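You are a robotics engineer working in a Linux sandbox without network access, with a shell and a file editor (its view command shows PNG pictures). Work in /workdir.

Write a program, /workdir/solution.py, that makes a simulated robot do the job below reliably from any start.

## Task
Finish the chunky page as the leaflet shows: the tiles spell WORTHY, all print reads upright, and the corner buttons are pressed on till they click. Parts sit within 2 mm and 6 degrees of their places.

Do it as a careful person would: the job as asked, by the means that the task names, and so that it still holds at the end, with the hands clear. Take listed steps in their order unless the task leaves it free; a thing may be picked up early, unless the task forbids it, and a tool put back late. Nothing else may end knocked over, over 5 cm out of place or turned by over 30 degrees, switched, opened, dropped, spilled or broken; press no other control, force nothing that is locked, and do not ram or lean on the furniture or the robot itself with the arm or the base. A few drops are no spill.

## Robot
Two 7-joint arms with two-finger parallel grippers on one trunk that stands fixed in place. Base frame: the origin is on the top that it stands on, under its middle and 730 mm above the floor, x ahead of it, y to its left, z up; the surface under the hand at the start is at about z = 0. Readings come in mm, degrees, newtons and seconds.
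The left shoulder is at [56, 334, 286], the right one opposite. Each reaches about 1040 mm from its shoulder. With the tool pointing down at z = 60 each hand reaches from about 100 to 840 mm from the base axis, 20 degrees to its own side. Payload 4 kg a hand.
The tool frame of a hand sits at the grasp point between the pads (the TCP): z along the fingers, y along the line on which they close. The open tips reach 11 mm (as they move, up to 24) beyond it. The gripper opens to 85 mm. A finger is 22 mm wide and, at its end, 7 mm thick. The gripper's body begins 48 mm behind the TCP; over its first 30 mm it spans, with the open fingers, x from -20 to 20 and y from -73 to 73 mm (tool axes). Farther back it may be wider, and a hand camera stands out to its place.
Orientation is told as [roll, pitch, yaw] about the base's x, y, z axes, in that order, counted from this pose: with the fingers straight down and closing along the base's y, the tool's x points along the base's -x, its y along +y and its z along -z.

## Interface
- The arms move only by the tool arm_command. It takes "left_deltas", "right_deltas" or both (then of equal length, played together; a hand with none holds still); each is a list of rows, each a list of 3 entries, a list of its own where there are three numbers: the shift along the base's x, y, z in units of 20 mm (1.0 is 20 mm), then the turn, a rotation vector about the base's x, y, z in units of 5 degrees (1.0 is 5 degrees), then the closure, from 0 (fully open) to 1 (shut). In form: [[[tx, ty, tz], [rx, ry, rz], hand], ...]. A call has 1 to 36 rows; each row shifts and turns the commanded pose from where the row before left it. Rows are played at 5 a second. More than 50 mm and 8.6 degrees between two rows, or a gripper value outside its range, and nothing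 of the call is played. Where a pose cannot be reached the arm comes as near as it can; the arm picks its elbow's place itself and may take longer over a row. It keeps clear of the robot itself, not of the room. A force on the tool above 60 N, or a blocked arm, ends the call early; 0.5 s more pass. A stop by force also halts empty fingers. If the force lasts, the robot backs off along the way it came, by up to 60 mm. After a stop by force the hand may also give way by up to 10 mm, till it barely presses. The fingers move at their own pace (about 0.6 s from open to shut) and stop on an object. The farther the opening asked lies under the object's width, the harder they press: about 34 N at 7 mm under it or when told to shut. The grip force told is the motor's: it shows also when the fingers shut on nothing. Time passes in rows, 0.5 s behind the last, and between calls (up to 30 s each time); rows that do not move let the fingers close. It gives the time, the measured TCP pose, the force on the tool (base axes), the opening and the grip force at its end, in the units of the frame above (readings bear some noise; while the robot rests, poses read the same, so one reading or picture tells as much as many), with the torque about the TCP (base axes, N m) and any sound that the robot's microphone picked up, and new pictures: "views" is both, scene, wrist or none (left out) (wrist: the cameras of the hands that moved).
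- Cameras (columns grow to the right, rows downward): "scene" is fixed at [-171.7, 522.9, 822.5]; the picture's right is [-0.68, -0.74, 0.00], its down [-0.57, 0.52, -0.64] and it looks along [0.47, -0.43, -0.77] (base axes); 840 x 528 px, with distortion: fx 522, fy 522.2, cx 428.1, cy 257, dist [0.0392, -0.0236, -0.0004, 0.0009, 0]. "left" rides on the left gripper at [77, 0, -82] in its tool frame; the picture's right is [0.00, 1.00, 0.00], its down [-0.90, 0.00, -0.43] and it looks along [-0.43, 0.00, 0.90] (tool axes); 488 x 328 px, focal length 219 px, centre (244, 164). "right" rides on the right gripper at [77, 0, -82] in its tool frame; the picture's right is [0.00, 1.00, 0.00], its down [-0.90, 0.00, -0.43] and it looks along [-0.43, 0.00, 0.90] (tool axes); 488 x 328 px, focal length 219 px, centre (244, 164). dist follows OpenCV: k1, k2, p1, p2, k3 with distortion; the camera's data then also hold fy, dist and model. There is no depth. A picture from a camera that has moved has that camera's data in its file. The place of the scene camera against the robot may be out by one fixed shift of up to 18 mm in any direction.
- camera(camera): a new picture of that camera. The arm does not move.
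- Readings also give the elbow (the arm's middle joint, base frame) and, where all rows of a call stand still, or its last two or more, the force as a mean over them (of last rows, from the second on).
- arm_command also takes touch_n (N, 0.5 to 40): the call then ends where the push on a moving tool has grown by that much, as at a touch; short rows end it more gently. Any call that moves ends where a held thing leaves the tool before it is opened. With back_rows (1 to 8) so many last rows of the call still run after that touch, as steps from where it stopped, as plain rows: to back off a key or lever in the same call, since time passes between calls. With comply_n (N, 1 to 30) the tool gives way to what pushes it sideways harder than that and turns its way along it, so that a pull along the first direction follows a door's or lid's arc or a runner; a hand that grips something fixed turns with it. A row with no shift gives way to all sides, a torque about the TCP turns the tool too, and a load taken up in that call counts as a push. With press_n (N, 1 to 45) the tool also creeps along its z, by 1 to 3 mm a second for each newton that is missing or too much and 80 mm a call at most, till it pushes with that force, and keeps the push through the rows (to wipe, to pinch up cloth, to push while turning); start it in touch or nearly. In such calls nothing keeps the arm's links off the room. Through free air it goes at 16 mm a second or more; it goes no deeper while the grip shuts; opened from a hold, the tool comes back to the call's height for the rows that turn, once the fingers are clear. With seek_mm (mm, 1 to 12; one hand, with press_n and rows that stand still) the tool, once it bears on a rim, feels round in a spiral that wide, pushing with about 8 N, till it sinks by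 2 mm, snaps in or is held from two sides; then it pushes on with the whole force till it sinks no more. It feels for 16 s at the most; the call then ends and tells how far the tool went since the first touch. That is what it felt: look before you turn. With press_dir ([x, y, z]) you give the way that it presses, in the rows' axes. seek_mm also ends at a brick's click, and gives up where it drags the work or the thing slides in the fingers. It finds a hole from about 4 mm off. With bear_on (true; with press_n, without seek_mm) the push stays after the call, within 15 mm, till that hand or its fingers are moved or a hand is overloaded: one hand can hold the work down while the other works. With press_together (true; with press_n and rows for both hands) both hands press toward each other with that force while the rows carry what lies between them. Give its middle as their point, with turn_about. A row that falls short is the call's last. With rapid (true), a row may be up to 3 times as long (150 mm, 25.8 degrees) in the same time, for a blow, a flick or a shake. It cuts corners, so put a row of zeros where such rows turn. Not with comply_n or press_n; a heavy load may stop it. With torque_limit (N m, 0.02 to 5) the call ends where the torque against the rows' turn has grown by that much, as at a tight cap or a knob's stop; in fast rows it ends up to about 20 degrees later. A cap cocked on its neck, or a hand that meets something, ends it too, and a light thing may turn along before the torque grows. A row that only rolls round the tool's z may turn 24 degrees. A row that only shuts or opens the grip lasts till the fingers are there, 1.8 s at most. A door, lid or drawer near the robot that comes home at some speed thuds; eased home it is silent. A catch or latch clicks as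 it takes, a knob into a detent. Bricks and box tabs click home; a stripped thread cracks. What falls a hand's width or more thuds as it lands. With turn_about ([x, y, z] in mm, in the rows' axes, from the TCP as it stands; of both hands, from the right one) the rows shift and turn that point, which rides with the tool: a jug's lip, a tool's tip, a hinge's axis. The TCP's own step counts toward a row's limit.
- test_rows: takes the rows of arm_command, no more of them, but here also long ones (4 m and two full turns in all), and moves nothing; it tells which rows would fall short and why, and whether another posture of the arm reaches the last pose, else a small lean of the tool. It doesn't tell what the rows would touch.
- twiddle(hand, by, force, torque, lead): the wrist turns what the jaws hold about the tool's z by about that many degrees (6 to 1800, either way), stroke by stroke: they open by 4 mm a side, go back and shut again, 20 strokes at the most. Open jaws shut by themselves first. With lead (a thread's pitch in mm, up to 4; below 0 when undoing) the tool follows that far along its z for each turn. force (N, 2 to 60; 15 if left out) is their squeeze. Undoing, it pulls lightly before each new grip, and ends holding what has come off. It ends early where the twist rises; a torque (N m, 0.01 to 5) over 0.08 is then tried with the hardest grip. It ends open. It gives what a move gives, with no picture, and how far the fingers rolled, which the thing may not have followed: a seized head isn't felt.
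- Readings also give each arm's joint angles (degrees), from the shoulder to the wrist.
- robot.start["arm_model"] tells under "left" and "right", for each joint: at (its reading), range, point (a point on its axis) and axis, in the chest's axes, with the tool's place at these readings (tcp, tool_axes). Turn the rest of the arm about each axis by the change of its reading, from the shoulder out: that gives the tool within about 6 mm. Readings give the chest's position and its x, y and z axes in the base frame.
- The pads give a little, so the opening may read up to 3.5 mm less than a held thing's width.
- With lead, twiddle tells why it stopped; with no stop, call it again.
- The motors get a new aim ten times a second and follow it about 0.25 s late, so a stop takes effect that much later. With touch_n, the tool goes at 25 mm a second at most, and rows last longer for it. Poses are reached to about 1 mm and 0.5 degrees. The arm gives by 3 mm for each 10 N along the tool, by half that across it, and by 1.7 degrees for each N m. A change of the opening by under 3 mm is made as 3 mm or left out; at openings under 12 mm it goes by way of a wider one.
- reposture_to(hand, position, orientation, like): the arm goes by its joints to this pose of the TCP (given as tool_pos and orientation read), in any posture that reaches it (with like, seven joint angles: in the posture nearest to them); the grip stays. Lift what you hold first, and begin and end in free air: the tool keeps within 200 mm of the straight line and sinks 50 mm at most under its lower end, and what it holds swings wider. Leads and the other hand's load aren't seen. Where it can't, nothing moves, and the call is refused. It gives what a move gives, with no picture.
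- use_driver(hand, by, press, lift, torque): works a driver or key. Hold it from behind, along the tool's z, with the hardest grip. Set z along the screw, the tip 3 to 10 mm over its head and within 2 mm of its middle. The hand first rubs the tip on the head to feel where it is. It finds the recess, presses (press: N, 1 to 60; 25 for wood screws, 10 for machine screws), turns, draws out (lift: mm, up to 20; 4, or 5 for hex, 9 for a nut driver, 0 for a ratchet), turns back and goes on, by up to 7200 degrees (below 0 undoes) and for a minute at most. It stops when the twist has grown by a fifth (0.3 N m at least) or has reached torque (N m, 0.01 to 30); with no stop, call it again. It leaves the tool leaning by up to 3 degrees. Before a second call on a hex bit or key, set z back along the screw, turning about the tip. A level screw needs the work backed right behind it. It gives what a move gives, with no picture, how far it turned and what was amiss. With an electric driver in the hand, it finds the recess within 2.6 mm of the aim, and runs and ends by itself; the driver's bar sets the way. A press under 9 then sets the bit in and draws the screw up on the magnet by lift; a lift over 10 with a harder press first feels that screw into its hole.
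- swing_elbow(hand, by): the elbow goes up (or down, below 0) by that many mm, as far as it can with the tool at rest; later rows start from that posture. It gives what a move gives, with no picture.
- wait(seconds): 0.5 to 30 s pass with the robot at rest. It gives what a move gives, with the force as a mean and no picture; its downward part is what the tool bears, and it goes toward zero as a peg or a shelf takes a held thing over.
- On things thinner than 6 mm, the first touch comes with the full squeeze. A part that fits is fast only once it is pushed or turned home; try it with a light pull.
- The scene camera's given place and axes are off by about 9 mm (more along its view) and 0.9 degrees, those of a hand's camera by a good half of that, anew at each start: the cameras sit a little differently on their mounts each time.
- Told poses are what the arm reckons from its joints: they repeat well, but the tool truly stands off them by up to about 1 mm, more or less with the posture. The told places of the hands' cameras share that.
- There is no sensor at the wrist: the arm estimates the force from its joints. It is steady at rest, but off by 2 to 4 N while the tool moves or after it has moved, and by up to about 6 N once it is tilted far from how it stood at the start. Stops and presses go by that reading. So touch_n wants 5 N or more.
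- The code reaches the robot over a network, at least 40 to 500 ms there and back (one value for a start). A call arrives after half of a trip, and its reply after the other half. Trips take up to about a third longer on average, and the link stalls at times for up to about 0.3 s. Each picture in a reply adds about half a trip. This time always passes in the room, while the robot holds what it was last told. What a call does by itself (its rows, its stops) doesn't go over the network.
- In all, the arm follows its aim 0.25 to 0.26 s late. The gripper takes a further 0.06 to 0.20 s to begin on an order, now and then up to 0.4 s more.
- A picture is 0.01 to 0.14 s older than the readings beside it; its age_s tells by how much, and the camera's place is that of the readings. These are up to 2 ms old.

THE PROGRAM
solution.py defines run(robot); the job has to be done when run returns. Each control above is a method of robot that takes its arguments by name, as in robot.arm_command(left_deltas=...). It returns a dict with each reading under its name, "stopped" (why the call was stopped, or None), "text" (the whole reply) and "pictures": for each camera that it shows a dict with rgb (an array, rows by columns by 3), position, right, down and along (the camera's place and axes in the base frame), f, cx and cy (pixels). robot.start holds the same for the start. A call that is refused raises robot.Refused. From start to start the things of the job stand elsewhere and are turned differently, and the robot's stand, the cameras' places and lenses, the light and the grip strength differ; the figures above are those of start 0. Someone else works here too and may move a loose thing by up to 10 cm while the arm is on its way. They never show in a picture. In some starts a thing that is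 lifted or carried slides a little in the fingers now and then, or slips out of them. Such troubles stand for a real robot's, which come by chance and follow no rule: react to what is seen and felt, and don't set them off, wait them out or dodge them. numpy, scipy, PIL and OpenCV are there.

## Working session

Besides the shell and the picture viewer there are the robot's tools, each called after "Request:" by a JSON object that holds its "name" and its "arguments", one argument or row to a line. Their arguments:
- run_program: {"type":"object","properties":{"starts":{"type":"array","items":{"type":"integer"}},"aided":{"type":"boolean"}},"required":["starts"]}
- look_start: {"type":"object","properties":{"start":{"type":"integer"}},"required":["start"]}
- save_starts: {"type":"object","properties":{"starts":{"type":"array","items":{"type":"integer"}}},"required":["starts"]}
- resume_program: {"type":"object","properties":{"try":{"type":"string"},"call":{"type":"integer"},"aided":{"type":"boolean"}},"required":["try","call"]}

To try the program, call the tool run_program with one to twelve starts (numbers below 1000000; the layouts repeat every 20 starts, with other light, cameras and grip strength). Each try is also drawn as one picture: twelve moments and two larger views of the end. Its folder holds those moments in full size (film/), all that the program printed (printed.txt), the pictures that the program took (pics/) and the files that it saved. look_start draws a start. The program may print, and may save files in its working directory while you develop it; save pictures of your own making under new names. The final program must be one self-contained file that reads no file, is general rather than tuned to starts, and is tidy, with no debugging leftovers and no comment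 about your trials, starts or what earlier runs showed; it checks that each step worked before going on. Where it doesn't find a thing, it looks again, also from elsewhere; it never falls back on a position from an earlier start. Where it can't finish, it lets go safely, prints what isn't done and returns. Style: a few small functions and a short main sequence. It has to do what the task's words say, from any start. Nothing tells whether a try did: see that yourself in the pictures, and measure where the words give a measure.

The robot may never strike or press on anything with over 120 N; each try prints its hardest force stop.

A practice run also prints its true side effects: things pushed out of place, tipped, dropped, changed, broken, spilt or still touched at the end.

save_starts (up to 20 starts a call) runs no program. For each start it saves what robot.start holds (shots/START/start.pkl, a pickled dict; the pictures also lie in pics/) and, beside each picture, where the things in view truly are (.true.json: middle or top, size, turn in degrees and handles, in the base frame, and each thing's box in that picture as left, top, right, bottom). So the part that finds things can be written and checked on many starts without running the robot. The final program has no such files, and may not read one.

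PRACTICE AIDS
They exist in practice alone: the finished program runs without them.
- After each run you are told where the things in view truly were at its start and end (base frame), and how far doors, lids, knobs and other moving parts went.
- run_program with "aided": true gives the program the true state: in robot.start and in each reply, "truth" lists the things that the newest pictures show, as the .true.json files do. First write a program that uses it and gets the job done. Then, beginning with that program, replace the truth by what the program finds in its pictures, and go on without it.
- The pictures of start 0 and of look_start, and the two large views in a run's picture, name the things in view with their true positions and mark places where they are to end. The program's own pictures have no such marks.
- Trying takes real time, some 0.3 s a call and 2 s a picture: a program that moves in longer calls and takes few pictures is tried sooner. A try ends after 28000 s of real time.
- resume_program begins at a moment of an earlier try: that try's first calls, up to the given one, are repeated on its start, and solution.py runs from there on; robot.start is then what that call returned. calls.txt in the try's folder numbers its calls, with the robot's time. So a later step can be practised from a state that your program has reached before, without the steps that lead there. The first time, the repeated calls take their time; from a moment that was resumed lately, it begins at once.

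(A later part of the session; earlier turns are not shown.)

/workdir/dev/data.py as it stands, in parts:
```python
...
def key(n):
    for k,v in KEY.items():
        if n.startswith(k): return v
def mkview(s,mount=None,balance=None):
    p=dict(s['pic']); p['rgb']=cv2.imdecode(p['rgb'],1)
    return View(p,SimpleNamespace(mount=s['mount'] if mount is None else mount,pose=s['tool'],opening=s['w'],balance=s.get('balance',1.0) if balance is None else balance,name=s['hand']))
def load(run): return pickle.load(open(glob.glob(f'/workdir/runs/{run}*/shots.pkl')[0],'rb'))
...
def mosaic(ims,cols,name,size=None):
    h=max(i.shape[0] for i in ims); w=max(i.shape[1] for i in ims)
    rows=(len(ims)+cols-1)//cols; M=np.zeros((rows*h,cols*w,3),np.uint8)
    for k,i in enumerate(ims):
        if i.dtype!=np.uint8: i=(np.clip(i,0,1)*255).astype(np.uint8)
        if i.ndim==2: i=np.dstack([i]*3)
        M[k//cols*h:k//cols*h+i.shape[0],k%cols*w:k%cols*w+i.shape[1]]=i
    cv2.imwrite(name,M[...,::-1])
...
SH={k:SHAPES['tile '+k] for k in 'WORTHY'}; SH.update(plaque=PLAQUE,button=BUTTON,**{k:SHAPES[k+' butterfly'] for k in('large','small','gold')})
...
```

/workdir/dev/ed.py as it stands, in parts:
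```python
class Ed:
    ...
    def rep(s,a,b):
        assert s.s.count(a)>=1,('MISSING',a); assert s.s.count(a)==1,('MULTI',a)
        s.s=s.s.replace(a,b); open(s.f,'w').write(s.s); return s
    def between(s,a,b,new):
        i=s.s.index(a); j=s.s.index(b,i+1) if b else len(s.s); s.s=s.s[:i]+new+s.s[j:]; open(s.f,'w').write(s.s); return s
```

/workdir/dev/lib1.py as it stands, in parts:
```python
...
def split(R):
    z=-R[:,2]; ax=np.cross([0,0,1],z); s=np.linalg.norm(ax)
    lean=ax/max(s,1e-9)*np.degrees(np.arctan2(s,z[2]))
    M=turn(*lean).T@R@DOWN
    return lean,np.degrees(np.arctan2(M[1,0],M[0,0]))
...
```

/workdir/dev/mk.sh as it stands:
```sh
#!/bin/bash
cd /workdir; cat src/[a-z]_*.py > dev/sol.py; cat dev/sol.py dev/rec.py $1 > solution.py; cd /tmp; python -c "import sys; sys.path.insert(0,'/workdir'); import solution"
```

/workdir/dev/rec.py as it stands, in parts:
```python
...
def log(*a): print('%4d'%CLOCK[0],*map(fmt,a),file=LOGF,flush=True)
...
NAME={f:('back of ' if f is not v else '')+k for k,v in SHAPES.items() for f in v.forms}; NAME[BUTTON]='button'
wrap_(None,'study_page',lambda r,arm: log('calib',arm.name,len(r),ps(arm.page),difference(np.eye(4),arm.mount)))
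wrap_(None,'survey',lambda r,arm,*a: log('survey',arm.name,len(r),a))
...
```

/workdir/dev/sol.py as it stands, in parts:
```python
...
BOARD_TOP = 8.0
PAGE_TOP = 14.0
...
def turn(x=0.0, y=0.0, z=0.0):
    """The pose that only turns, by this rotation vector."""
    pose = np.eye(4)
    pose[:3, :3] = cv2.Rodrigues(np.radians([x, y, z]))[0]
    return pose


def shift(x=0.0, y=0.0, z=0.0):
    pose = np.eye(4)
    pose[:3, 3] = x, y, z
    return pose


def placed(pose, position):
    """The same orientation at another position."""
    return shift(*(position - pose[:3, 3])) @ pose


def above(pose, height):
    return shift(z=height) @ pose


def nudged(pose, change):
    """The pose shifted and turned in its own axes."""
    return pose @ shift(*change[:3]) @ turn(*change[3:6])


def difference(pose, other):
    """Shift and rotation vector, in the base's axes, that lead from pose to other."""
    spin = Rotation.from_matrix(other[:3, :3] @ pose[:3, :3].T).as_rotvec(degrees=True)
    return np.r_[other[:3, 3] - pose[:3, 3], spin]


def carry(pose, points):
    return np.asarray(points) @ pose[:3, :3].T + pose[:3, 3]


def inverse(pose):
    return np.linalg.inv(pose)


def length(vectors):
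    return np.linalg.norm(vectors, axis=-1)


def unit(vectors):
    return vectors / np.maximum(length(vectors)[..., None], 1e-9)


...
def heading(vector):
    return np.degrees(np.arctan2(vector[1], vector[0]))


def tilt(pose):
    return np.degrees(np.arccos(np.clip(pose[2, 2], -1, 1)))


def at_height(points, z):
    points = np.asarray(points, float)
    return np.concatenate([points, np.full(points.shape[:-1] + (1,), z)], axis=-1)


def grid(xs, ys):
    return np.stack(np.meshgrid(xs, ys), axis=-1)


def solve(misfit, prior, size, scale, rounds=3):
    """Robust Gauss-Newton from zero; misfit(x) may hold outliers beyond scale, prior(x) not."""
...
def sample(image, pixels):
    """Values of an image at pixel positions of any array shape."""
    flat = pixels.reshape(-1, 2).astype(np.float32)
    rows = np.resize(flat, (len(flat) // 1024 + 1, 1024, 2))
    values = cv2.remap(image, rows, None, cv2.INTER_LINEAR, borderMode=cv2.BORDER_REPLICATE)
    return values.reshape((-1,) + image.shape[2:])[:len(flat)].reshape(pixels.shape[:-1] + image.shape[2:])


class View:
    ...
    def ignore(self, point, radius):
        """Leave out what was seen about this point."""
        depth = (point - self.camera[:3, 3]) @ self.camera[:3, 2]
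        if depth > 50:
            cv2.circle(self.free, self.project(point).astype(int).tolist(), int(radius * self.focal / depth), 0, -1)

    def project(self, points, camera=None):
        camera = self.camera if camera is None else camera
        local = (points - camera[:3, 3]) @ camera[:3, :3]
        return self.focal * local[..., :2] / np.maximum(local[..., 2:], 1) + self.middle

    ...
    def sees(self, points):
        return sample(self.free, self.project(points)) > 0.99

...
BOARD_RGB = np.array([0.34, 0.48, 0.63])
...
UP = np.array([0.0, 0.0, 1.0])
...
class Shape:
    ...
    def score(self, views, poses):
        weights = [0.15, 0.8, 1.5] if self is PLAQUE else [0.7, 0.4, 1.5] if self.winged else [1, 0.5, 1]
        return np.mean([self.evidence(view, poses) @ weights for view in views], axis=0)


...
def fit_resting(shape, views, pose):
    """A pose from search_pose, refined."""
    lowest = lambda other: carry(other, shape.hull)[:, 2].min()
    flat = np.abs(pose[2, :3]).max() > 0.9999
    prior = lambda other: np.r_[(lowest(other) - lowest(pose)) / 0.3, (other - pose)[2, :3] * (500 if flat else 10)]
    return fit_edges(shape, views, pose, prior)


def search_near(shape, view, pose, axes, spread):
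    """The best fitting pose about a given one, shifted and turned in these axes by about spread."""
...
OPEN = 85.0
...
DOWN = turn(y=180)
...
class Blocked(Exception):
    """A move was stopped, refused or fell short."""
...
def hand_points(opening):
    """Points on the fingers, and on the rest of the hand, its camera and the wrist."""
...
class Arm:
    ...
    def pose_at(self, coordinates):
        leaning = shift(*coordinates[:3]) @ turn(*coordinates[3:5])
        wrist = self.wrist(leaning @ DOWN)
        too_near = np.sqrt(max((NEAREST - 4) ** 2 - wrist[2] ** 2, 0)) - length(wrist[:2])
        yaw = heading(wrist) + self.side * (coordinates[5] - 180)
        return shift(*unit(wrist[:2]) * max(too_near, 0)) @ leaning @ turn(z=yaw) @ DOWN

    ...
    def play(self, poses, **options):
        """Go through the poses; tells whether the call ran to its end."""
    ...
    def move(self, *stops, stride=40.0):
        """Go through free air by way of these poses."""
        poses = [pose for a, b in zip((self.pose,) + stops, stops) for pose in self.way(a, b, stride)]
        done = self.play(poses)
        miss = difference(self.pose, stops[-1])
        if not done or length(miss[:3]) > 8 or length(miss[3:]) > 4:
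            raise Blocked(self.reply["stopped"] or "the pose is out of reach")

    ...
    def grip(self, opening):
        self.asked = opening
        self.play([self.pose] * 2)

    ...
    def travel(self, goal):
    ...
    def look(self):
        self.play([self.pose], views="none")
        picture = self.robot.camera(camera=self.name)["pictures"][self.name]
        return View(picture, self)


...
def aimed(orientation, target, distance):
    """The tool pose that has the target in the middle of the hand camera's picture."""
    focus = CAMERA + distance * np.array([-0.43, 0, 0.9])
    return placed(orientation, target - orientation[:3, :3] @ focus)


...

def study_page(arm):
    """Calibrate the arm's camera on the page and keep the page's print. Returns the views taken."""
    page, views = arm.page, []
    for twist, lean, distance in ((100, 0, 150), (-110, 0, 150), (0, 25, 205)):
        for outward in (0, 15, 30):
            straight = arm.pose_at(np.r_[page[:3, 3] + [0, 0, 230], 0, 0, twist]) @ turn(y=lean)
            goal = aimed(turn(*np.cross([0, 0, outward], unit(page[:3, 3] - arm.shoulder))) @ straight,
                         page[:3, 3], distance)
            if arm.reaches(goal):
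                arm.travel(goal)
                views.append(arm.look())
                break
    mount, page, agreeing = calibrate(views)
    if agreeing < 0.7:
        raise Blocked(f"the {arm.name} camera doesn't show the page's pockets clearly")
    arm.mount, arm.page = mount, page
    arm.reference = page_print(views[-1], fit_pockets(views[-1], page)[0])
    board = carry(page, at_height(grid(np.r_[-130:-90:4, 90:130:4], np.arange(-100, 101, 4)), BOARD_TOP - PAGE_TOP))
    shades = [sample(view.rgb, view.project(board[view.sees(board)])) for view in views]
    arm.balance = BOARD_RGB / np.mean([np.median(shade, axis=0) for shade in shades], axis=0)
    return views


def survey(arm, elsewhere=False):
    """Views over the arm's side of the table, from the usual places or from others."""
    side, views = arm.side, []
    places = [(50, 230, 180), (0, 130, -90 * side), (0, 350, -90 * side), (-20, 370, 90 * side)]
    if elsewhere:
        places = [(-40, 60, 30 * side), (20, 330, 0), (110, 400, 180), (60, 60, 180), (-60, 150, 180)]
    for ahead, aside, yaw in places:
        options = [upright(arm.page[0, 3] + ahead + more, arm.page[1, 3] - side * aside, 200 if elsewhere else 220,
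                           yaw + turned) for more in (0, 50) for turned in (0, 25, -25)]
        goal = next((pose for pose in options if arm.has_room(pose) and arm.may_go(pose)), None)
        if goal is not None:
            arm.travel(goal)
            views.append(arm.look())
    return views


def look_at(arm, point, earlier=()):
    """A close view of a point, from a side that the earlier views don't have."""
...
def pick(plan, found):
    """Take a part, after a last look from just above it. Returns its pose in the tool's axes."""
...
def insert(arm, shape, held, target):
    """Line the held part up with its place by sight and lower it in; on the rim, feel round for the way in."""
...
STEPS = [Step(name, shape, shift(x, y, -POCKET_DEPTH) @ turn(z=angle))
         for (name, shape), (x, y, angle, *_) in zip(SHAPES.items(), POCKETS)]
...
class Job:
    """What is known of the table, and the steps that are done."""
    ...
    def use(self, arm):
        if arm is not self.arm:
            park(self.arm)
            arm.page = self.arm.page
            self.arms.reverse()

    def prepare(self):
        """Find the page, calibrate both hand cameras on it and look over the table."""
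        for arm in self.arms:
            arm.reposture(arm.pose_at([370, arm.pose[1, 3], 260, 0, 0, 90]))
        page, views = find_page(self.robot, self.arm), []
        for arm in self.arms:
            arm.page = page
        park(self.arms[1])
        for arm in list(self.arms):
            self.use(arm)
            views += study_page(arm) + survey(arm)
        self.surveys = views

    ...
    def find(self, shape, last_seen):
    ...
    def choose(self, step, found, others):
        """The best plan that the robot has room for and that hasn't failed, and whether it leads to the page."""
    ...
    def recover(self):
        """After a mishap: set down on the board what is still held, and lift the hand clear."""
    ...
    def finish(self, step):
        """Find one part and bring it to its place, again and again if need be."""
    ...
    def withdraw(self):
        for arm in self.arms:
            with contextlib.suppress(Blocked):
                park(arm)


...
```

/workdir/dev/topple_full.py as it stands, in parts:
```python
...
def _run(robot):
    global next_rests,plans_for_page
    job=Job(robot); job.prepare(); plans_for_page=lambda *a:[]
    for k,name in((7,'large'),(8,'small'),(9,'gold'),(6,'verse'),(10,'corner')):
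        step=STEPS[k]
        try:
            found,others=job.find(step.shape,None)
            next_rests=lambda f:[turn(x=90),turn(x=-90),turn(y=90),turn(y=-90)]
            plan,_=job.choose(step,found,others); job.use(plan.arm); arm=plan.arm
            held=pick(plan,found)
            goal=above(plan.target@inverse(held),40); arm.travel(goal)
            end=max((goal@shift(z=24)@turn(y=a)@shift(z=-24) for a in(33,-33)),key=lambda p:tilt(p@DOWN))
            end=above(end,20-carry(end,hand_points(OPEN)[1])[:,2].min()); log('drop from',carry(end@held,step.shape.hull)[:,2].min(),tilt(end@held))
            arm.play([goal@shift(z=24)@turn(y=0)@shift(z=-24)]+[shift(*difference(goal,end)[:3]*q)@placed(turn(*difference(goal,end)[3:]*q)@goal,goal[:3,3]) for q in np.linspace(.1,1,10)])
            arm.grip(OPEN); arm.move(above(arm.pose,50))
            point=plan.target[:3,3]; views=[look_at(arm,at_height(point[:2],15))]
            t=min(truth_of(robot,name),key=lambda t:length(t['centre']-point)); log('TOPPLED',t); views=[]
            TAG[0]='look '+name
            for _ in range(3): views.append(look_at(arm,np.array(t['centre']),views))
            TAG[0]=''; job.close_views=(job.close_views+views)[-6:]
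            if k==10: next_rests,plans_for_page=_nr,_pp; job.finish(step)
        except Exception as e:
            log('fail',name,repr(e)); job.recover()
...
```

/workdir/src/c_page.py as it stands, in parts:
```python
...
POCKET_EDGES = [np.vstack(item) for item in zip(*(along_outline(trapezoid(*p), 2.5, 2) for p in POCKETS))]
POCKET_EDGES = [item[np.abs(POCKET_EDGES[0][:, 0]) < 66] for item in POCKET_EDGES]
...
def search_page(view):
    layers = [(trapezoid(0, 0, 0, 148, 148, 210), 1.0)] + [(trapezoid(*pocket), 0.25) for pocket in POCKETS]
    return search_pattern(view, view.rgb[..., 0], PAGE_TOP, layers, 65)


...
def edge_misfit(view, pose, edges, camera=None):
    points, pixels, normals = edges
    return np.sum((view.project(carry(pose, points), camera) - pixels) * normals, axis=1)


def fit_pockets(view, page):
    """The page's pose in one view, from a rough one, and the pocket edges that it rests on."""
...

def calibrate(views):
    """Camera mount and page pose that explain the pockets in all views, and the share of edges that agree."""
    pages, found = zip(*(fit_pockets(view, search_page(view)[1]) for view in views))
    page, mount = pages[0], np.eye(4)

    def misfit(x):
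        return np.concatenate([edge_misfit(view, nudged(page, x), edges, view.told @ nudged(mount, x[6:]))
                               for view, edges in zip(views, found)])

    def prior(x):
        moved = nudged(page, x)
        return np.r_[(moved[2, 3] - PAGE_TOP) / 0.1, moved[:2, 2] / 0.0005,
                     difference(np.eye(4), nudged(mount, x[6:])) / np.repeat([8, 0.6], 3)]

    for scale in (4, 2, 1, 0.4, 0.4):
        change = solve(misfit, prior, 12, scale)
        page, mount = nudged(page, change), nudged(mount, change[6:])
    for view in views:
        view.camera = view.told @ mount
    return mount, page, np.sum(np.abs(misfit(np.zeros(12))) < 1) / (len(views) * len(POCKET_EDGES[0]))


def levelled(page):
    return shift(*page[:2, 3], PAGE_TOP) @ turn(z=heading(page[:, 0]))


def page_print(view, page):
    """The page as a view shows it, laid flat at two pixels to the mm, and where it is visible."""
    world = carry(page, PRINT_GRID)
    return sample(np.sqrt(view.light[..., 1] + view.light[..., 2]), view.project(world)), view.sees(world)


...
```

View /workdir/dev/a.png

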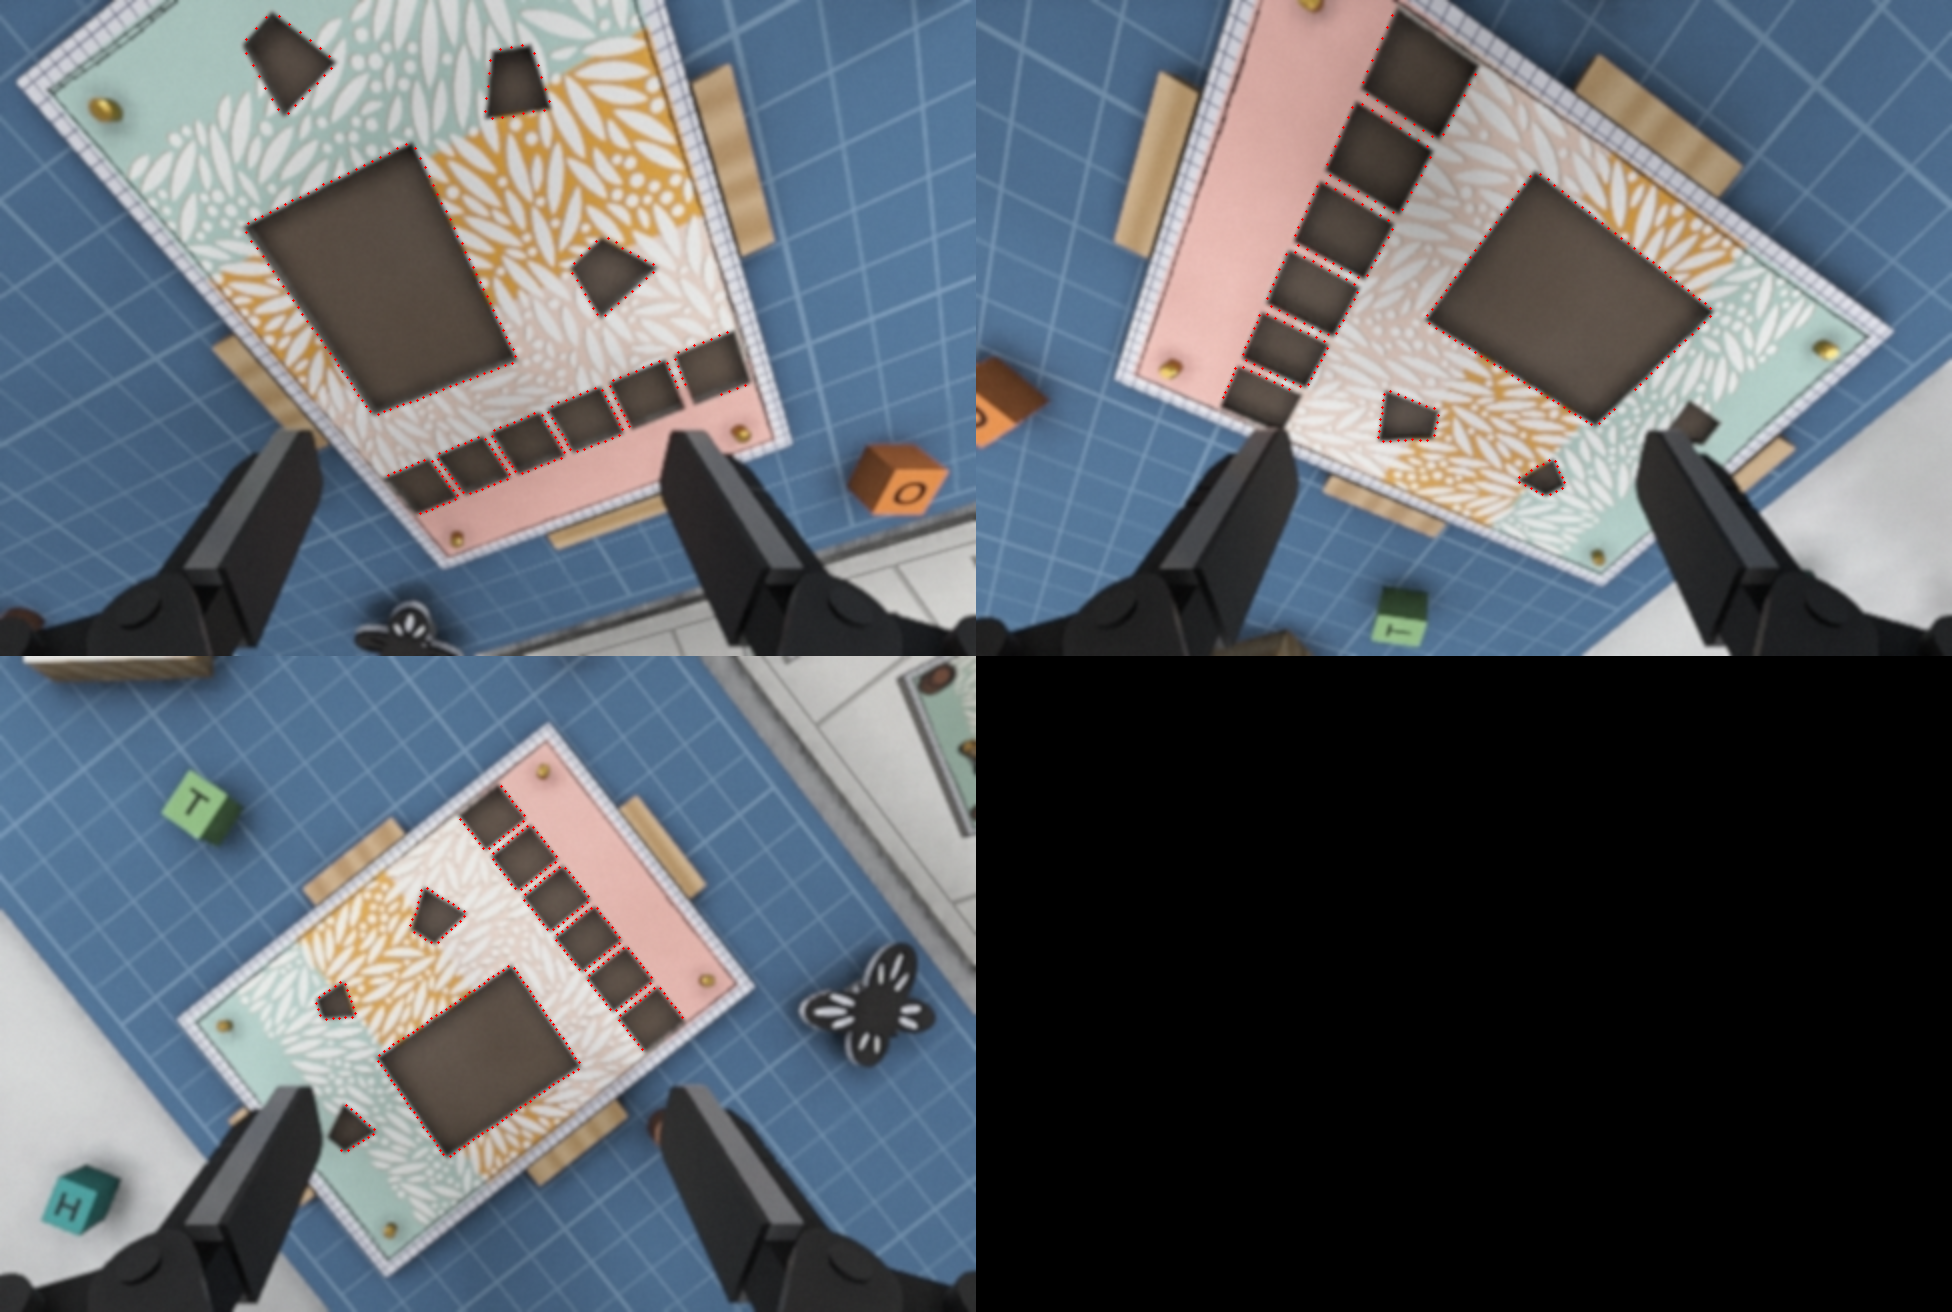

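```bash
cd /workdir; cat > /tmp/t42.py <<'EOF'
import sys; sys.path.insert(0,'/workdir/dev')
from data import *
def cal(views,pages,found,play=None):
    page, mount = pages[0], np.eye(4); n=len(views); offs=[np.eye(4)]*n; N=12+6*n if play else 12
    def misfit(x):
        return np.concatenate([edge_misfit(v, nudged(page, x), e, v.told @ nudged(mount, x[6:]) @ (nudged(offs[k],x[12+6*k:]) if play else np.eye(4))) for k,(v, e) in enumerate(zip(views, found))])
    def prior(x):
        moved = nudged(page, x)
        r=np.r_[(moved[2, 3] - PAGE_TOP) / 0.1, moved[:2, 2] / 0.0005, difference(np.eye(4), nudged(mount, x[6:])) / np.repeat([8, 0.6], 3)]
        if play: r=np.concatenate([r]+[difference(np.eye(4),nudged(offs[k],x[12+6*k:]))/np.repeat(play,3) for k in range(n)])
        return r
    for scale in (4, 2, 1, 0.4, 0.4):
        c = solve(misfit, prior, N, scale)
        page, mount = nudged(page, c), nudged(mount, c[6:])
        if play: offs=[nudged(o,c[12+6*k:]) for k,o in enumerate(offs)]
    return mount,page,offs
R=[]; STORE={}
for d in sorted(glob.glob('/workdir/runs/0[12][7890]_*')):
    r=d.split('/')[-1]
    if r[:3] not in('017','018','019','020'): continue
    D=load(r)
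    for hand in('right','left'):
        S=[s for s in D['shots'] if s['hand']==hand]
        vs=[mkview(s,np.eye(4)) for s in S[:3]]
        pages,found=zip(*(fit_pockets(v,search_page(v)[1]) for v in vs))
        a=cal(vs,pages,found); b=cal(vs,pages,found,(0.5,0.15))
        ex=[]
        for s in S[3:7]:
            if s['tag']!='survey': continue
            v=mkview(s,b[0])
            if v.sees(carry(b[1],POCKET_EDGES[0])).mean()>0.7:
                q,e=fit_pockets(v,b[1]); ex.append((v,q,e))
        c=cal(vs+[e[0] for e in ex],pages,list(found)+[e[2] for e in ex],(0.5,0.15))
        row=[heading(x[1][:,0])+90 for x in(a,b,c)]; R.append(row)
        STORE[r,hand]=(a[:2],b[:2],c[:2])
        print(r,hand,len(ex),np.array(row),difference(np.eye(4),c[0]),np.abs([difference(np.eye(4),o) for o in c[2]]).max(axis=0),flush=True)
R=np.array(R); print(R.mean(axis=0),R.std(axis=0),np.abs(R).max(axis=0))
pickle.dump(STORE,open('/tmp/cals.pkl','wb'))
EOF
OMP_NUM_THREADS=1 timeout 570 python /tmp/t42.py
```

```text
017_start20 right 2 [ 0.25 -0.4  -0.12] [-1.74 -4.19  1.81  0.45  0.13 -0.27] [0.21 0.19 0.22 0.07 0.06 0.05]
017_start20 left 2 [0.48 0.15 0.13] [-1.51 -1.06 11.87  0.04  0.02 -0.15] [0.27 0.14 0.27 0.07 0.05 0.04]
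017_start22 right 2 [-0.73 -0.38  0.02] [ 2.45  2.49  5.19  0.    0.02 -0.49] [0.17 0.21 0.17 0.07 0.06 0.04]
017_start22 left 2 [0.76 0.39 0.03] [  1.95  -4.88 -10.87   0.27   0.56   0.3 ] [0.14 0.12 0.06 0.03 0.11 0.09]
017_start23 right 2 [ 0.04 -0.3  -0.07] [ 0.4  -1.82 -4.45  0.41  0.06  0.15] [0.21 0.14 0.15 0.05 0.1  0.04]
017_start23 left 2 [0.87 0.1  0.01] [ 3.22  3.32 -4.95  0.53  0.56  0.02] [0.14 0.26 0.17 0.1  0.14 0.16]
017_start28 right 2 [ 0.05 -0.21 -0.07] [-4.18  4.04  4.8  -0.44  0.95  0.27] [0.32 0.09 0.26 0.04 0.04 0.03]
017_start28 left 2 [0.5  0.05 0.05] [-0.52  0.96  2.67 -0.2  -0.17 -0.  ] [0.1  0.12 0.2  0.07 0.04 0.03]
017_start31 right 2 [-0.15 -0.31 -0.1 ] [ 5.11  2.41 -4.24  0.15 -0.03 -0.22] [0.21 0.13 0.14 0.08 0.12 0.06]
017_start31 left 2 [0.82 0.28 0.07] [ 0.62  2.47  1.62 -0.29 -0.24  0.01] [0.23 0.2  0.24 0.07 0.07 0.09]
017_start32 right 2 [-0.24  0.01  0.13] [2.57 2.11 2.19 0.27 1.07 0.39] [0.23 0.13 0.2  0.08 0.07 0.06]
017_start32 left 2 [-0.4   0.5   0.01] [-4.53  3.95  1.38 -0.23 -0.83  0.24] [0.17 0.15 0.08 0.03 0.08 0.14]
018_start24 right 2 [ 0.71  0.03 -0.02] [ 4.75 -2.96  0.75  0.15 -0.62  0.33] [0.22 0.18 0.2  0.05 0.08 0.03]
018_start24 left 2 [-0.47 -0.11 -0.01] [-3.76 -0.83  3.26 -0.15 -0.35 -0.69] [0.2  0.22 0.24 0.06 0.04 0.03]
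018_start25 right 2 [ 0.48 -0.41 -0.03] [-1.51 -5.13  4.74 -0.41  0.5  -0.03] [0.31 0.17 0.2  0.05 0.08 0.05]
018_start25 left 2 [ 0.21 -0.1   0.02] [ 1.9   1.73 -7.98  0.57 -0.03 -0.26] [0.19 0.2  0.24 0.1  0.07 0.06]
018_start33 right 2 [-0.02  0.56  0.03] [ 5.16 -2.38 -6.98  0.11 -0.81  0.54] [0.08 0.15 0.18 0.04 0.1  0.07]
018_start33 left 2 [0.85 0.38 0.02] [ 2.63  2.94 -5.08 -0.03 -0.39  0.19] [0.13 0.1  0.16 0.03 0.07 0.04]
018_start34 right 2 [-0.01 -0.16  0.09] [ 2.36 -0.2   6.08 -0.39 -0.29  0.14] [0.2  0.1  0.05 0.02 0.09 0.03]
018_start34 left 2 [0.14 0.73 0.05] [ 4.68  1.85  7.84 -0.22  0.27  0.72] [0.25 0.18 0.15 0.1  0.08 0.09]
018_start40 right 2 [ 0.04 -0.52 -0.1 ] [ 2.19 -2.05  6.35 -0.01 -0.29 -0.49] [0.26 0.27 0.19 0.08 0.08 0.05]
018_start40 left 2 [-0.26  0.26  0.08] [-2.36 -0.79  3.54 -0.14 -0.32 -0.38] [0.15 0.15 0.18 0.08 0.12 0.05]
018_start47 right 2 [0.61 0.22 0.1 ] [-2.17  1.49  2.19 -0.09 -0.35  0.33] [0.23 0.22 0.11 0.04 0.08 0.07]
018_start47 left 2 [0.36 0.36 0.02] [ 1.59 -3.13 -2.11  0.48  0.01  0.26] [0.1  0.08 0.15 0.04 0.07 0.05]
019_start29 right 2 [-0.12 -0.03 -0.17] [ -3.95   5.12 -14.38  -0.25  -0.2    0.2 ] [0.09 0.37 0.55 0.14 0.1  0.11]
019_start29 left 2 [-0.04  0.06  0.02] [-2.37  4.1   6.07 -0.62 -0.01 -0.21] [0.18 0.22 0.1  0.06 0.07 0.02]
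019_start35 right 2 [ 0.32 -0.24 -0.05] [-1.46  3.77 -4.78 -0.24  0.3   0.11] [0.19 0.25 0.15 0.05 0.05 0.07]
019_start35 left 2 [ 0.62 -0.14  0.03] [ 4.97 -3.62  2.29  0.44 -0.07 -0.26] [0.22 0.09 0.36 0.09 0.06 0.06]
019_start36 right 2 [ 0.49 -0.09 -0.01] [-1.75  3.44 -6.   -0.02  0.    0.32] [0.25 0.18 0.21 0.08 0.06 0.04]
019_start36 left 2 [0.62 0.22 0.23] [ 1.23 -3.09  2.55 -0.21  0.4  -0.05] [0.18 0.25 0.14 0.1  0.08 0.07]
019_start38 right 2 [ 0.07 -0.3  -0.1 ] [ 0.59  0.03 14.78  0.15 -0.14 -0.51] [0.14 0.18 0.3  0.1  0.08 0.09]
019_start38 left 2 [-0.09  0.19 -0.05] [ 2.82 -1.51  2.21 -0.08 -0.02 -0.07] [0.19 0.12 0.24 0.08 0.14 0.06]
019_start39 right 2 [-0.03 -0.34  0.04] [ 0.81  1.38 -7.29  0.05  0.26 -0.35] [0.18 0.18 0.19 0.08 0.04 0.07]
019_start39 left 2 [-0.35  0.33  0.17] [ 0.84 -1.69  0.3  -0.31  0.05  0.28] [0.13 0.19 0.2  0.07 0.05 0.04]
019_start46 right 2 [0.7  0.18 0.02] [ 1.67  2.99 -9.76 -0.03  0.1   0.63] [0.11 0.23 0.13 0.03 0.03 0.1 ]
019_start46 left 2 [-0.12 -0.02 -0.06] [-3.58 -4.66 -0.11  0.33  0.27 -0.16] [0.24 0.17 0.15 0.11 0.12 0.06]
020_start30 right 2 [ 0.58 -0.27 -0.23] [-3.52  1.04 -5.41  0.25 -0.44  0.12] [0.13 0.18 0.27 0.09 0.09 0.06]
020_start30 left 2 [0.08 0.82 0.1 ] [ 2.37 -4.6   1.53  0.4  -0.23  0.52] [0.18 0.11 0.18 0.09 0.1  0.04]
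020_start37 right 2 [-2.42 -0.43 -0.02] [-1.87 -2.86  9.32 -0.22  0.42 -0.31] [0.39 0.21 0.35 0.13 0.12 0.15]
020_start37 left 2 [-0.16  0.29  0.14] [-2.83 -3.35 -5.6   0.18 -0.31 -0.15] [0.22 0.23 0.22 0.07 0.07 0.04]
020_start41 right 2 [-0.16 -0.   -0.04] [-3.39 -4.7  -1.07  0.12  0.29  0.44] [0.16 0.11 0.12 0.09 0.09 0.09]
020_start41 left 2 [0.11 0.18 0.06] [ 6.5   6.09 -7.3   0.48  0.35 -0.08] [0.25 0.19 0.1  0.09 0.09 0.06]
020_start58 right 2 [ 0.04 -0.08 -0.  ] [-3.01 -0.35  5.3   0.1  -0.13  0.17] [0.2  0.16 0.1  0.08 0.11 0.05]
020_start58 left 2 [-0.19  0.04 -0.02] [-1.97  1.12 -6.52 -0.19 -0.11 -0.06] [0.25 0.16 0.1  0.13 0.09 0.05]
020_start67 right 2 [ 0.33 -0.25 -0.05] [-1.51  0.25 -1.8   0.2   0.08 -0.06] [0.13 0.38 0.21 0.08 0.13 0.06]
020_start67 left 2 [ 0.68  0.05 -0.11] [-0.97  0.39  0.3  -0.06 -0.25 -0.05] [0.12 0.15 0.06 0.1  0.11 0.07]
020_start69 right 2 [1.26 0.11 0.15] [ 2.73 -2.56 11.25 -0.51  0.44  0.39] [0.39 0.1  0.22 0.04 0.06 0.04]
020_start69 left 2 [ 0.54  0.43 -0.08] [ 1.83  1.04 -9.27 -0.11 -0.31  0.32] [0.25 0.18 0.26 0.09 0.04 0.07]
[0.16 0.04 0.01] [0.56 0.31 0.09] [2.42 0.82 0.23]
```

```bash
cd /workdir/dev; cat > /tmp/e3.py <<'EOF'
import sys; sys.path.insert(0,'/workdir/dev')
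from ed import Ed
Ed('c_page.py').between("def calibrate(views):","def levelled(",'''def fit_mount(views, pages):
    """Camera mount and page pose that explain the pockets in all views, and the share of edges that agree.

    pages are the page's rough poses in the views. The arm may stand a little off its told pose in each."""
    pages, found = zip(*map(fit_pockets, views, pages))
    poses = [pages[0]] + [np.eye(4)] * (len(views) + 1)
    spreads = np.repeat([8, 0.6] + [0.5, 0.15] * len(views), 3)
    changed = lambda x: list(map(nudged, poses, x.reshape(-1, 6)))

    def misfit(x):
        page, mount, *errors = changed(x)
        return np.concatenate([edge_misfit(view, page, edges, view.told @ mount @ error)
                               for view, edges, error in zip(views, found, errors)])

    def prior(x):
        page, *others = changed(x)
        offsets = np.concatenate([difference(np.eye(4), pose) for pose in others])
        return np.r_[(page[2, 3] - PAGE_TOP) / 0.1, page[:2, 2] / 0.0005, offsets / spreads]

    for scale in (4, 2, 1, 0.4, 0.4):
        poses = changed(solve(misfit, prior, 6 * len(poses), scale))
    agreeing = np.sum(np.abs(misfit(np.zeros(6 * len(poses)))) < 1)
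    return poses[1], poses[0], agreeing / (len(views) * len(POCKET_EDGES[0]))


''')
Ed('f_setup.py').between("def study_page(arm):","def survey(",'''def page_views(arm):
    """Close views of the page from three sides."""
    middle, views = arm.page[:3, 3], []
    for twist, lean, distance in ((100, 0, 150), (-110, 0, 150), (0, 25, 205)):
        straight = arm.pose_at(np.r_[middle + 230 * UP, 0, 0, twist]) @ turn(y=lean)
        options = (aimed(turn(*np.cross(outward * UP, unit(middle - arm.shoulder))) @ straight, middle, distance)
                   for outward in (0, 15, 30))
        goal = next(filter(arm.reaches, options), None)
        if goal is not None:
            arm.travel(goal)
            views.append(arm.look())
    return views


def calibrate(arm, views, pages):
    mount, page, agreeing = fit_mount(views, pages)
    if agreeing < 0.6:
        raise Blocked(f"the {arm.name} camera doesn't show the page's pockets clearly")
    arm.mount, arm.page = mount, page


def board_shade(view, page):
    board = carry(page, at_height(grid(np.r_[-130:-90:4, 90:130:4], np.arange(-100, 101, 4)), BOARD_TOP - PAGE_TOP))
    return np.median(sample(view.rgb, view.project(board[view.sees(board)])), axis=0)


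def study_table(arm):
    """Calibrate the arm's camera on the page, keep the page's print and look round. Returns the views taken."""
    close = page_views(arm)
    calibrate(arm, close, [search_page(view)[1] for view in close])
    wide = survey(arm)
    with_page = [view for view in wide if view.sees(carry(arm.page, POCKET_EDGES[0])).mean() > 0.7]
    for view in close:
        view.camera = view.told @ arm.mount
    calibrate(arm, close + with_page, [arm.page] * len(close + with_page))
    for view in close + wide:
        view.camera = view.told @ arm.mount
    arm.reference = page_print(close[-1], fit_pockets(close[-1], arm.page)[0])
    arm.balance = BOARD_RGB / np.mean([board_shade(view, arm.page) for view in close], axis=0)
    return close + wide


''')
Ed('f_setup.py').rep('''def calibrate(arm, views, pages):
    mount, page, agreeing = fit_mount(views, pages)
    if agreeing < 0.6:
        raise Blocked(f"the {arm.name} camera doesn't show the page's pockets clearly")
    arm.mount, arm.page = mount, page
''','''def calibrate(arm, views, pages, others=()):
    """Set the arm's camera mount and page by these views, and correct them and the others."""
    mount, page, agreeing = fit_mount(views, pages)
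    if agreeing < 0.6:
        raise Blocked(f"the {arm.name} camera doesn't show the page's pockets clearly")
    arm.mount, arm.page = mount, page
    for view in (*views, *others):
        view.camera = view.told @ mount
''').rep('''    with_page = [view for view in wide if view.sees(carry(arm.page, POCKET_EDGES[0])).mean() > 0.7]
    for view in close:
        view.camera = view.told @ arm.mount
    calibrate(arm, close + with_page, [arm.page] * len(close + with_page))
    for view in close + wide:
        view.camera = view.told @ arm.mount
''','''    with_page = close + [view for view in wide if view.sees(carry(arm.page, POCKET_EDGES[0])).mean() > 0.7]
    calibrate(arm, with_page, [arm.page] * len(with_page), wide)
''')
Ed('i_job.py').rep("views += study_page(arm) + survey(arm)","views += study_table(arm)")
EOF
python /tmp/e3.py; sed -i "s/wrap_(None,'study_page'/wrap_(None,'study_table'/" rec.py; ./mk.sh; cat > /tmp/t43.py <<'EOF'
import sys,time; sys.path.insert(0,'/workdir/dev')
from data import *
import sol
R=[];H=[];P=[]
for d in sorted(glob.glob('/workdir/runs/0[12][7890]_*')):
    r=d.split('/')[-1]
    if r[:3] not in('017','018','019','020'): continue
    D=load(r); pg={}
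    for hand in('right','left'):
        S=[s for s in D['shots'] if s['hand']==hand]
        arm=SimpleNamespace(name=hand,mount=np.eye(4),page=None)
        sol.page_views=lambda a:[mkview(s,np.eye(4)) for s in S[:3]]
        sol.survey=lambda a:[mkview(s,a.mount) for s in S[3:7] if s['tag']=='survey']
        ags=[]; fm=fit_mount
        def fm2(v,p): x=fm(v,p); ags.append(x[2]); return x
        sol.fit_mount=fm2
        t=time.process_time(); sol.study_table(arm); t=time.process_time()-t
        R.append([heading(arm.page[:,0])+90,*ags,t]); pg[hand]=arm.page
        for s in S:
            if s.get('shape','').startswith('tile'):
                v=mkview(s); h=s['held']; h2=inverse(s['tool'])@v.told@arm.mount@inverse(v.camera)@s['tool']@h
                H.append([[carry(x,[0,0,7])[1],(heading(x[:,0])+45)%90-45] for x in(h,h2)])
    P.append(np.r_[difference(pg['right'],pg['left'])[[0,1,5]]])
R=np.array(R);H=np.array(H);P=np.array(P)
print('yaw,agree,agree,cpu',R.mean(0),R.std(0),R.min(0),R.max(0))
print('in hand y, yaw: old / new',H.mean(0),H.std(0),np.abs(H).max(0))
print('between arms',P.mean(0),P.std(0),np.abs(P).max(0))
EOF
OMP_NUM_THREADS=1 timeout 570 python /tmp/t43.py
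```

```text
yaw,agree,agree,cpu [0.01 0.94 0.96 1.08] [0.09 0.02 0.02 0.04] [-0.23  0.87  0.87  0.99] [0.23 0.98 0.98 1.13]
in hand y, yaw: old / new [[ 0.   -0.04]
 [-0.01  0.19]] [[0.02 0.36]
 [0.08 0.42]] [[0.05 1.18]
 [0.27 1.51]]
between arms [0.07 0.07 0.06] [0.45 0.5  0.13] [1.1  1.49 0.33]
```

```bash
cd /workdir/dev; cat > /tmp/t44.py <<'EOF'
import sys,time; sys.path.insert(0,'/workdir/dev')
from data import *
G=at_height(grid(np.arange(-13,13.01,.1),np.arange(15,-15.01,-.1)),14)
acc={k:[] for k in 'OHT'}
for d in sorted(glob.glob('/workdir/runs/0[12][7890]_*')):
    r=d.split('/')[-1]
    if r[:3] not in('017','018','019','020'): continue
    D=load(r)
    for s in D['shots']:
        if s['tag'] not in('inspect','pick') or not s['truth']: continue
        for t in s['truth']:
            k=key(t['name'])
            if k not in acc or abs(t['centre'][2]-15)>.6: continue
            v=mkview(s); c=np.array(t['centre'],float)
            if length(v.camera[:3,3]-c)>190: continue
            yaw=[t[x] for x in t if 'turn' in x or 'yaw' in x][0]
            p=shift(c[0],c[1],8)@turn(z=yaw); sh=SH[k]
            if not v.sees(carry(p,sh.hull)).all(): continue
            p=search_near(sh,v,p,np.eye(4),[2,2,.01,.01,.01,2]); p=fit_resting(sh,[v],p)
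            if sh.score([v],p[None])[0]<1.8: continue
            im=sample(v.rgb,v.project(carry(p,G))); acc[k].append(im/im[40:260,40:220].mean())
ims=[]
for k in acc:
    m=np.mean(acc[k],axis=0); print(k,len(acc[k])); m=m/m.max()
    g=m.mean(axis=2); ink=np.clip(np.percentile(g[60:240,55:205],70)-g[60:240,55:205]-.03,0,None); ys,xs=np.mgrid[:180,:150]
    print(' ink centre mm',(ink*xs).sum()/ink.sum()/10-7.5,9-(ink*ys).sum()/ink.sum()/10)
    ims+= [m,m[::-1,::-1],0.5+2*(m-m[::-1,::-1])]
mosaic(ims,3,'/workdir/dev/a.png')
EOF
OMP_NUM_THREADS=1 timeout 570 python /tmp/t44.py
```

```text
O 37
 ink centre mm -0.02481537782566967 -0.023764843915529354
H 60
 ink centre mm -0.07132603587089648 0.0052470618043187756
T 32
 ink centre mm 0.0017130206001727544 1.5359151810304237
```

View /workdir/dev/a.png

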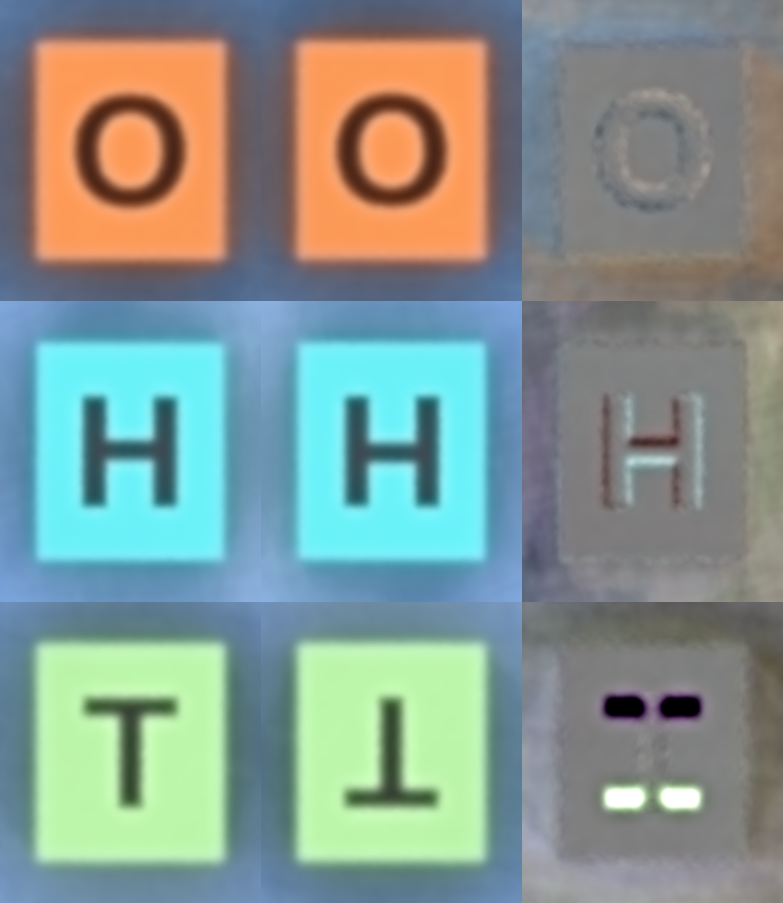

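```bash
cd /workdir; grep -h "TOPPLED\|drop from\|fail" runs/01[3-6]*/log.txt | cut -c1-220 | head -30
cat > dev/topple2.py <<'EOF'

# ---- experiment: overturn parts, then let the job recover them
def truth_of(spy,name):
    return [t for t in spy.truth if t['name'].startswith(name)]
def _run(robot):
    global next_rests,plans_for_page
    job=Job(robot); job.prepare()
    for k,name in((7,'large'),(8,'small'),(9,'gold'),(6,'verse')):
        step=STEPS[k]; plans_for_page=lambda *a:[]
        try:
            found,others=job.find(step.shape,None)
            next_rests=lambda f:[turn(x=90),turn(x=-90),turn(y=90),turn(y=-90)]
            plan,_=job.choose(step,found,others); job.use(plan.arm); arm=plan.arm
            held=pick(plan,found)
            for view in job.views: view.ignore(carry(found.pose, found.shape.anchor), found.shape.radius + 4)
            goal=above(plan.target@inverse(held),40); arm.travel(goal)
            end=max((goal@shift(z=24)@turn(y=a)@shift(z=-24) for a in(33,-33)),key=lambda p:tilt(p@DOWN))
            end=above(end,20-carry(end,hand_points(OPEN)[1])[:,2].min()); log('drop from',carry(end@held,step.shape.hull)[:,2].min(),tilt(end@held))
            arm.play([goal@shift(z=24)@turn(y=0)@shift(z=-24)]+[shift(*difference(goal,end)[:3]*q)@placed(turn(*difference(goal,end)[3:]*q)@goal,goal[:3,3]) for q in np.linspace(.1,1,10)])
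            arm.grip(OPEN); arm.move(above(arm.pose,50))
            point=plan.target[:3,3]; views=[look_at(arm,at_height(point[:2],15))]
            t=min(truth_of(robot,name),key=lambda t:length(t['centre']-point)); log('TOPPLED',t)
        except Exception as e:
            log('fail',name,repr(e)); job.recover(); point=None
        next_rests,plans_for_page=_nr,_pp
        leads=Job.leads
        Job.leads=lambda s,shape,last: leads(s,shape,point if last is None else last)
        job.finish(step); Job.leads=leads
    job.withdraw()
EOF
dev/mk.sh dev/topple2.py
```

```text
 172 fail large Blocked('no way to take the part')
 193 fail small Blocked('no way to take the part')
 225 fail gold Blocked('no way to take the part')
 254 fail verse Blocked('no way to take the part')
 276 fail corner Blocked('no way to take the part')
 166 fail large Blocked('no way to take the part')
 201 fail small Blocked('no way to take the part')
 227 fail gold Blocked('no way to take the part')
 266 fail verse Blocked('no way to take the part')
 298 fail corner Blocked('no way to take the part')
 162 fail large Blocked('no way to take the part')
 194 fail small Blocked('no way to take the part')
 206 fail gold Blocked('no way to take the part')
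 251 fail verse Blocked('no way to take the part')
 291 fail corner Blocked('no way to take the part')
 210 drop from 59.70 123.02
 221 TOPPLED {'name': 'large chunky butterfly', 'centre': [271.0, -84.0, 16.0], 'size': [53.0, 38.0, 15.0], 'yaw': 129.0, 'tilt': 180, 'foot_top_z': [8.0, 23.0]}
 285 fail small Blocked('stopped in row 13 (right hand): the arm was blocked (upper arm on something outside); the commanded pose is now the measured one')
 353 fail gold Blocked('stopped in row 16 (right hand): the arm was blocked (upper arm on something outside); the commanded pose is now the measured one')
 408 fail verse Blocked('the part is no longer where it was seen')
 469 fail corner Blocked('stopped in row 14 (right hand): the arm was blocked (upper arm on something outside); the commanded pose is now the measured one')
 195 fail large Blocked('stopped in row 18 (right hand): the arm was blocked (upper arm on something outside); the commanded pose is now the measured one')
 251 fail small Blocked('stopped in row 9 (right hand): the arm was blocked (upper arm on something outside); the commanded pose is now the measured one')
 298 fail gold Blocked('stopped in row 14 (right hand): the arm was blocked (upper arm on something outside); the commanded pose is now the measured one')
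 364 fail verse Blocked('the part is no longer where it was seen')
 423 drop from 72.41 123.00
 431 TOPPLED {'name': 'corner button', 'centre': [276.0, 37.0, 13.0], 'size': [18.0, 18.0, 10.0], 'yaw': -80.0, 'tilt': 180, 'foot_top_z': [8.0, 19.0]}
```

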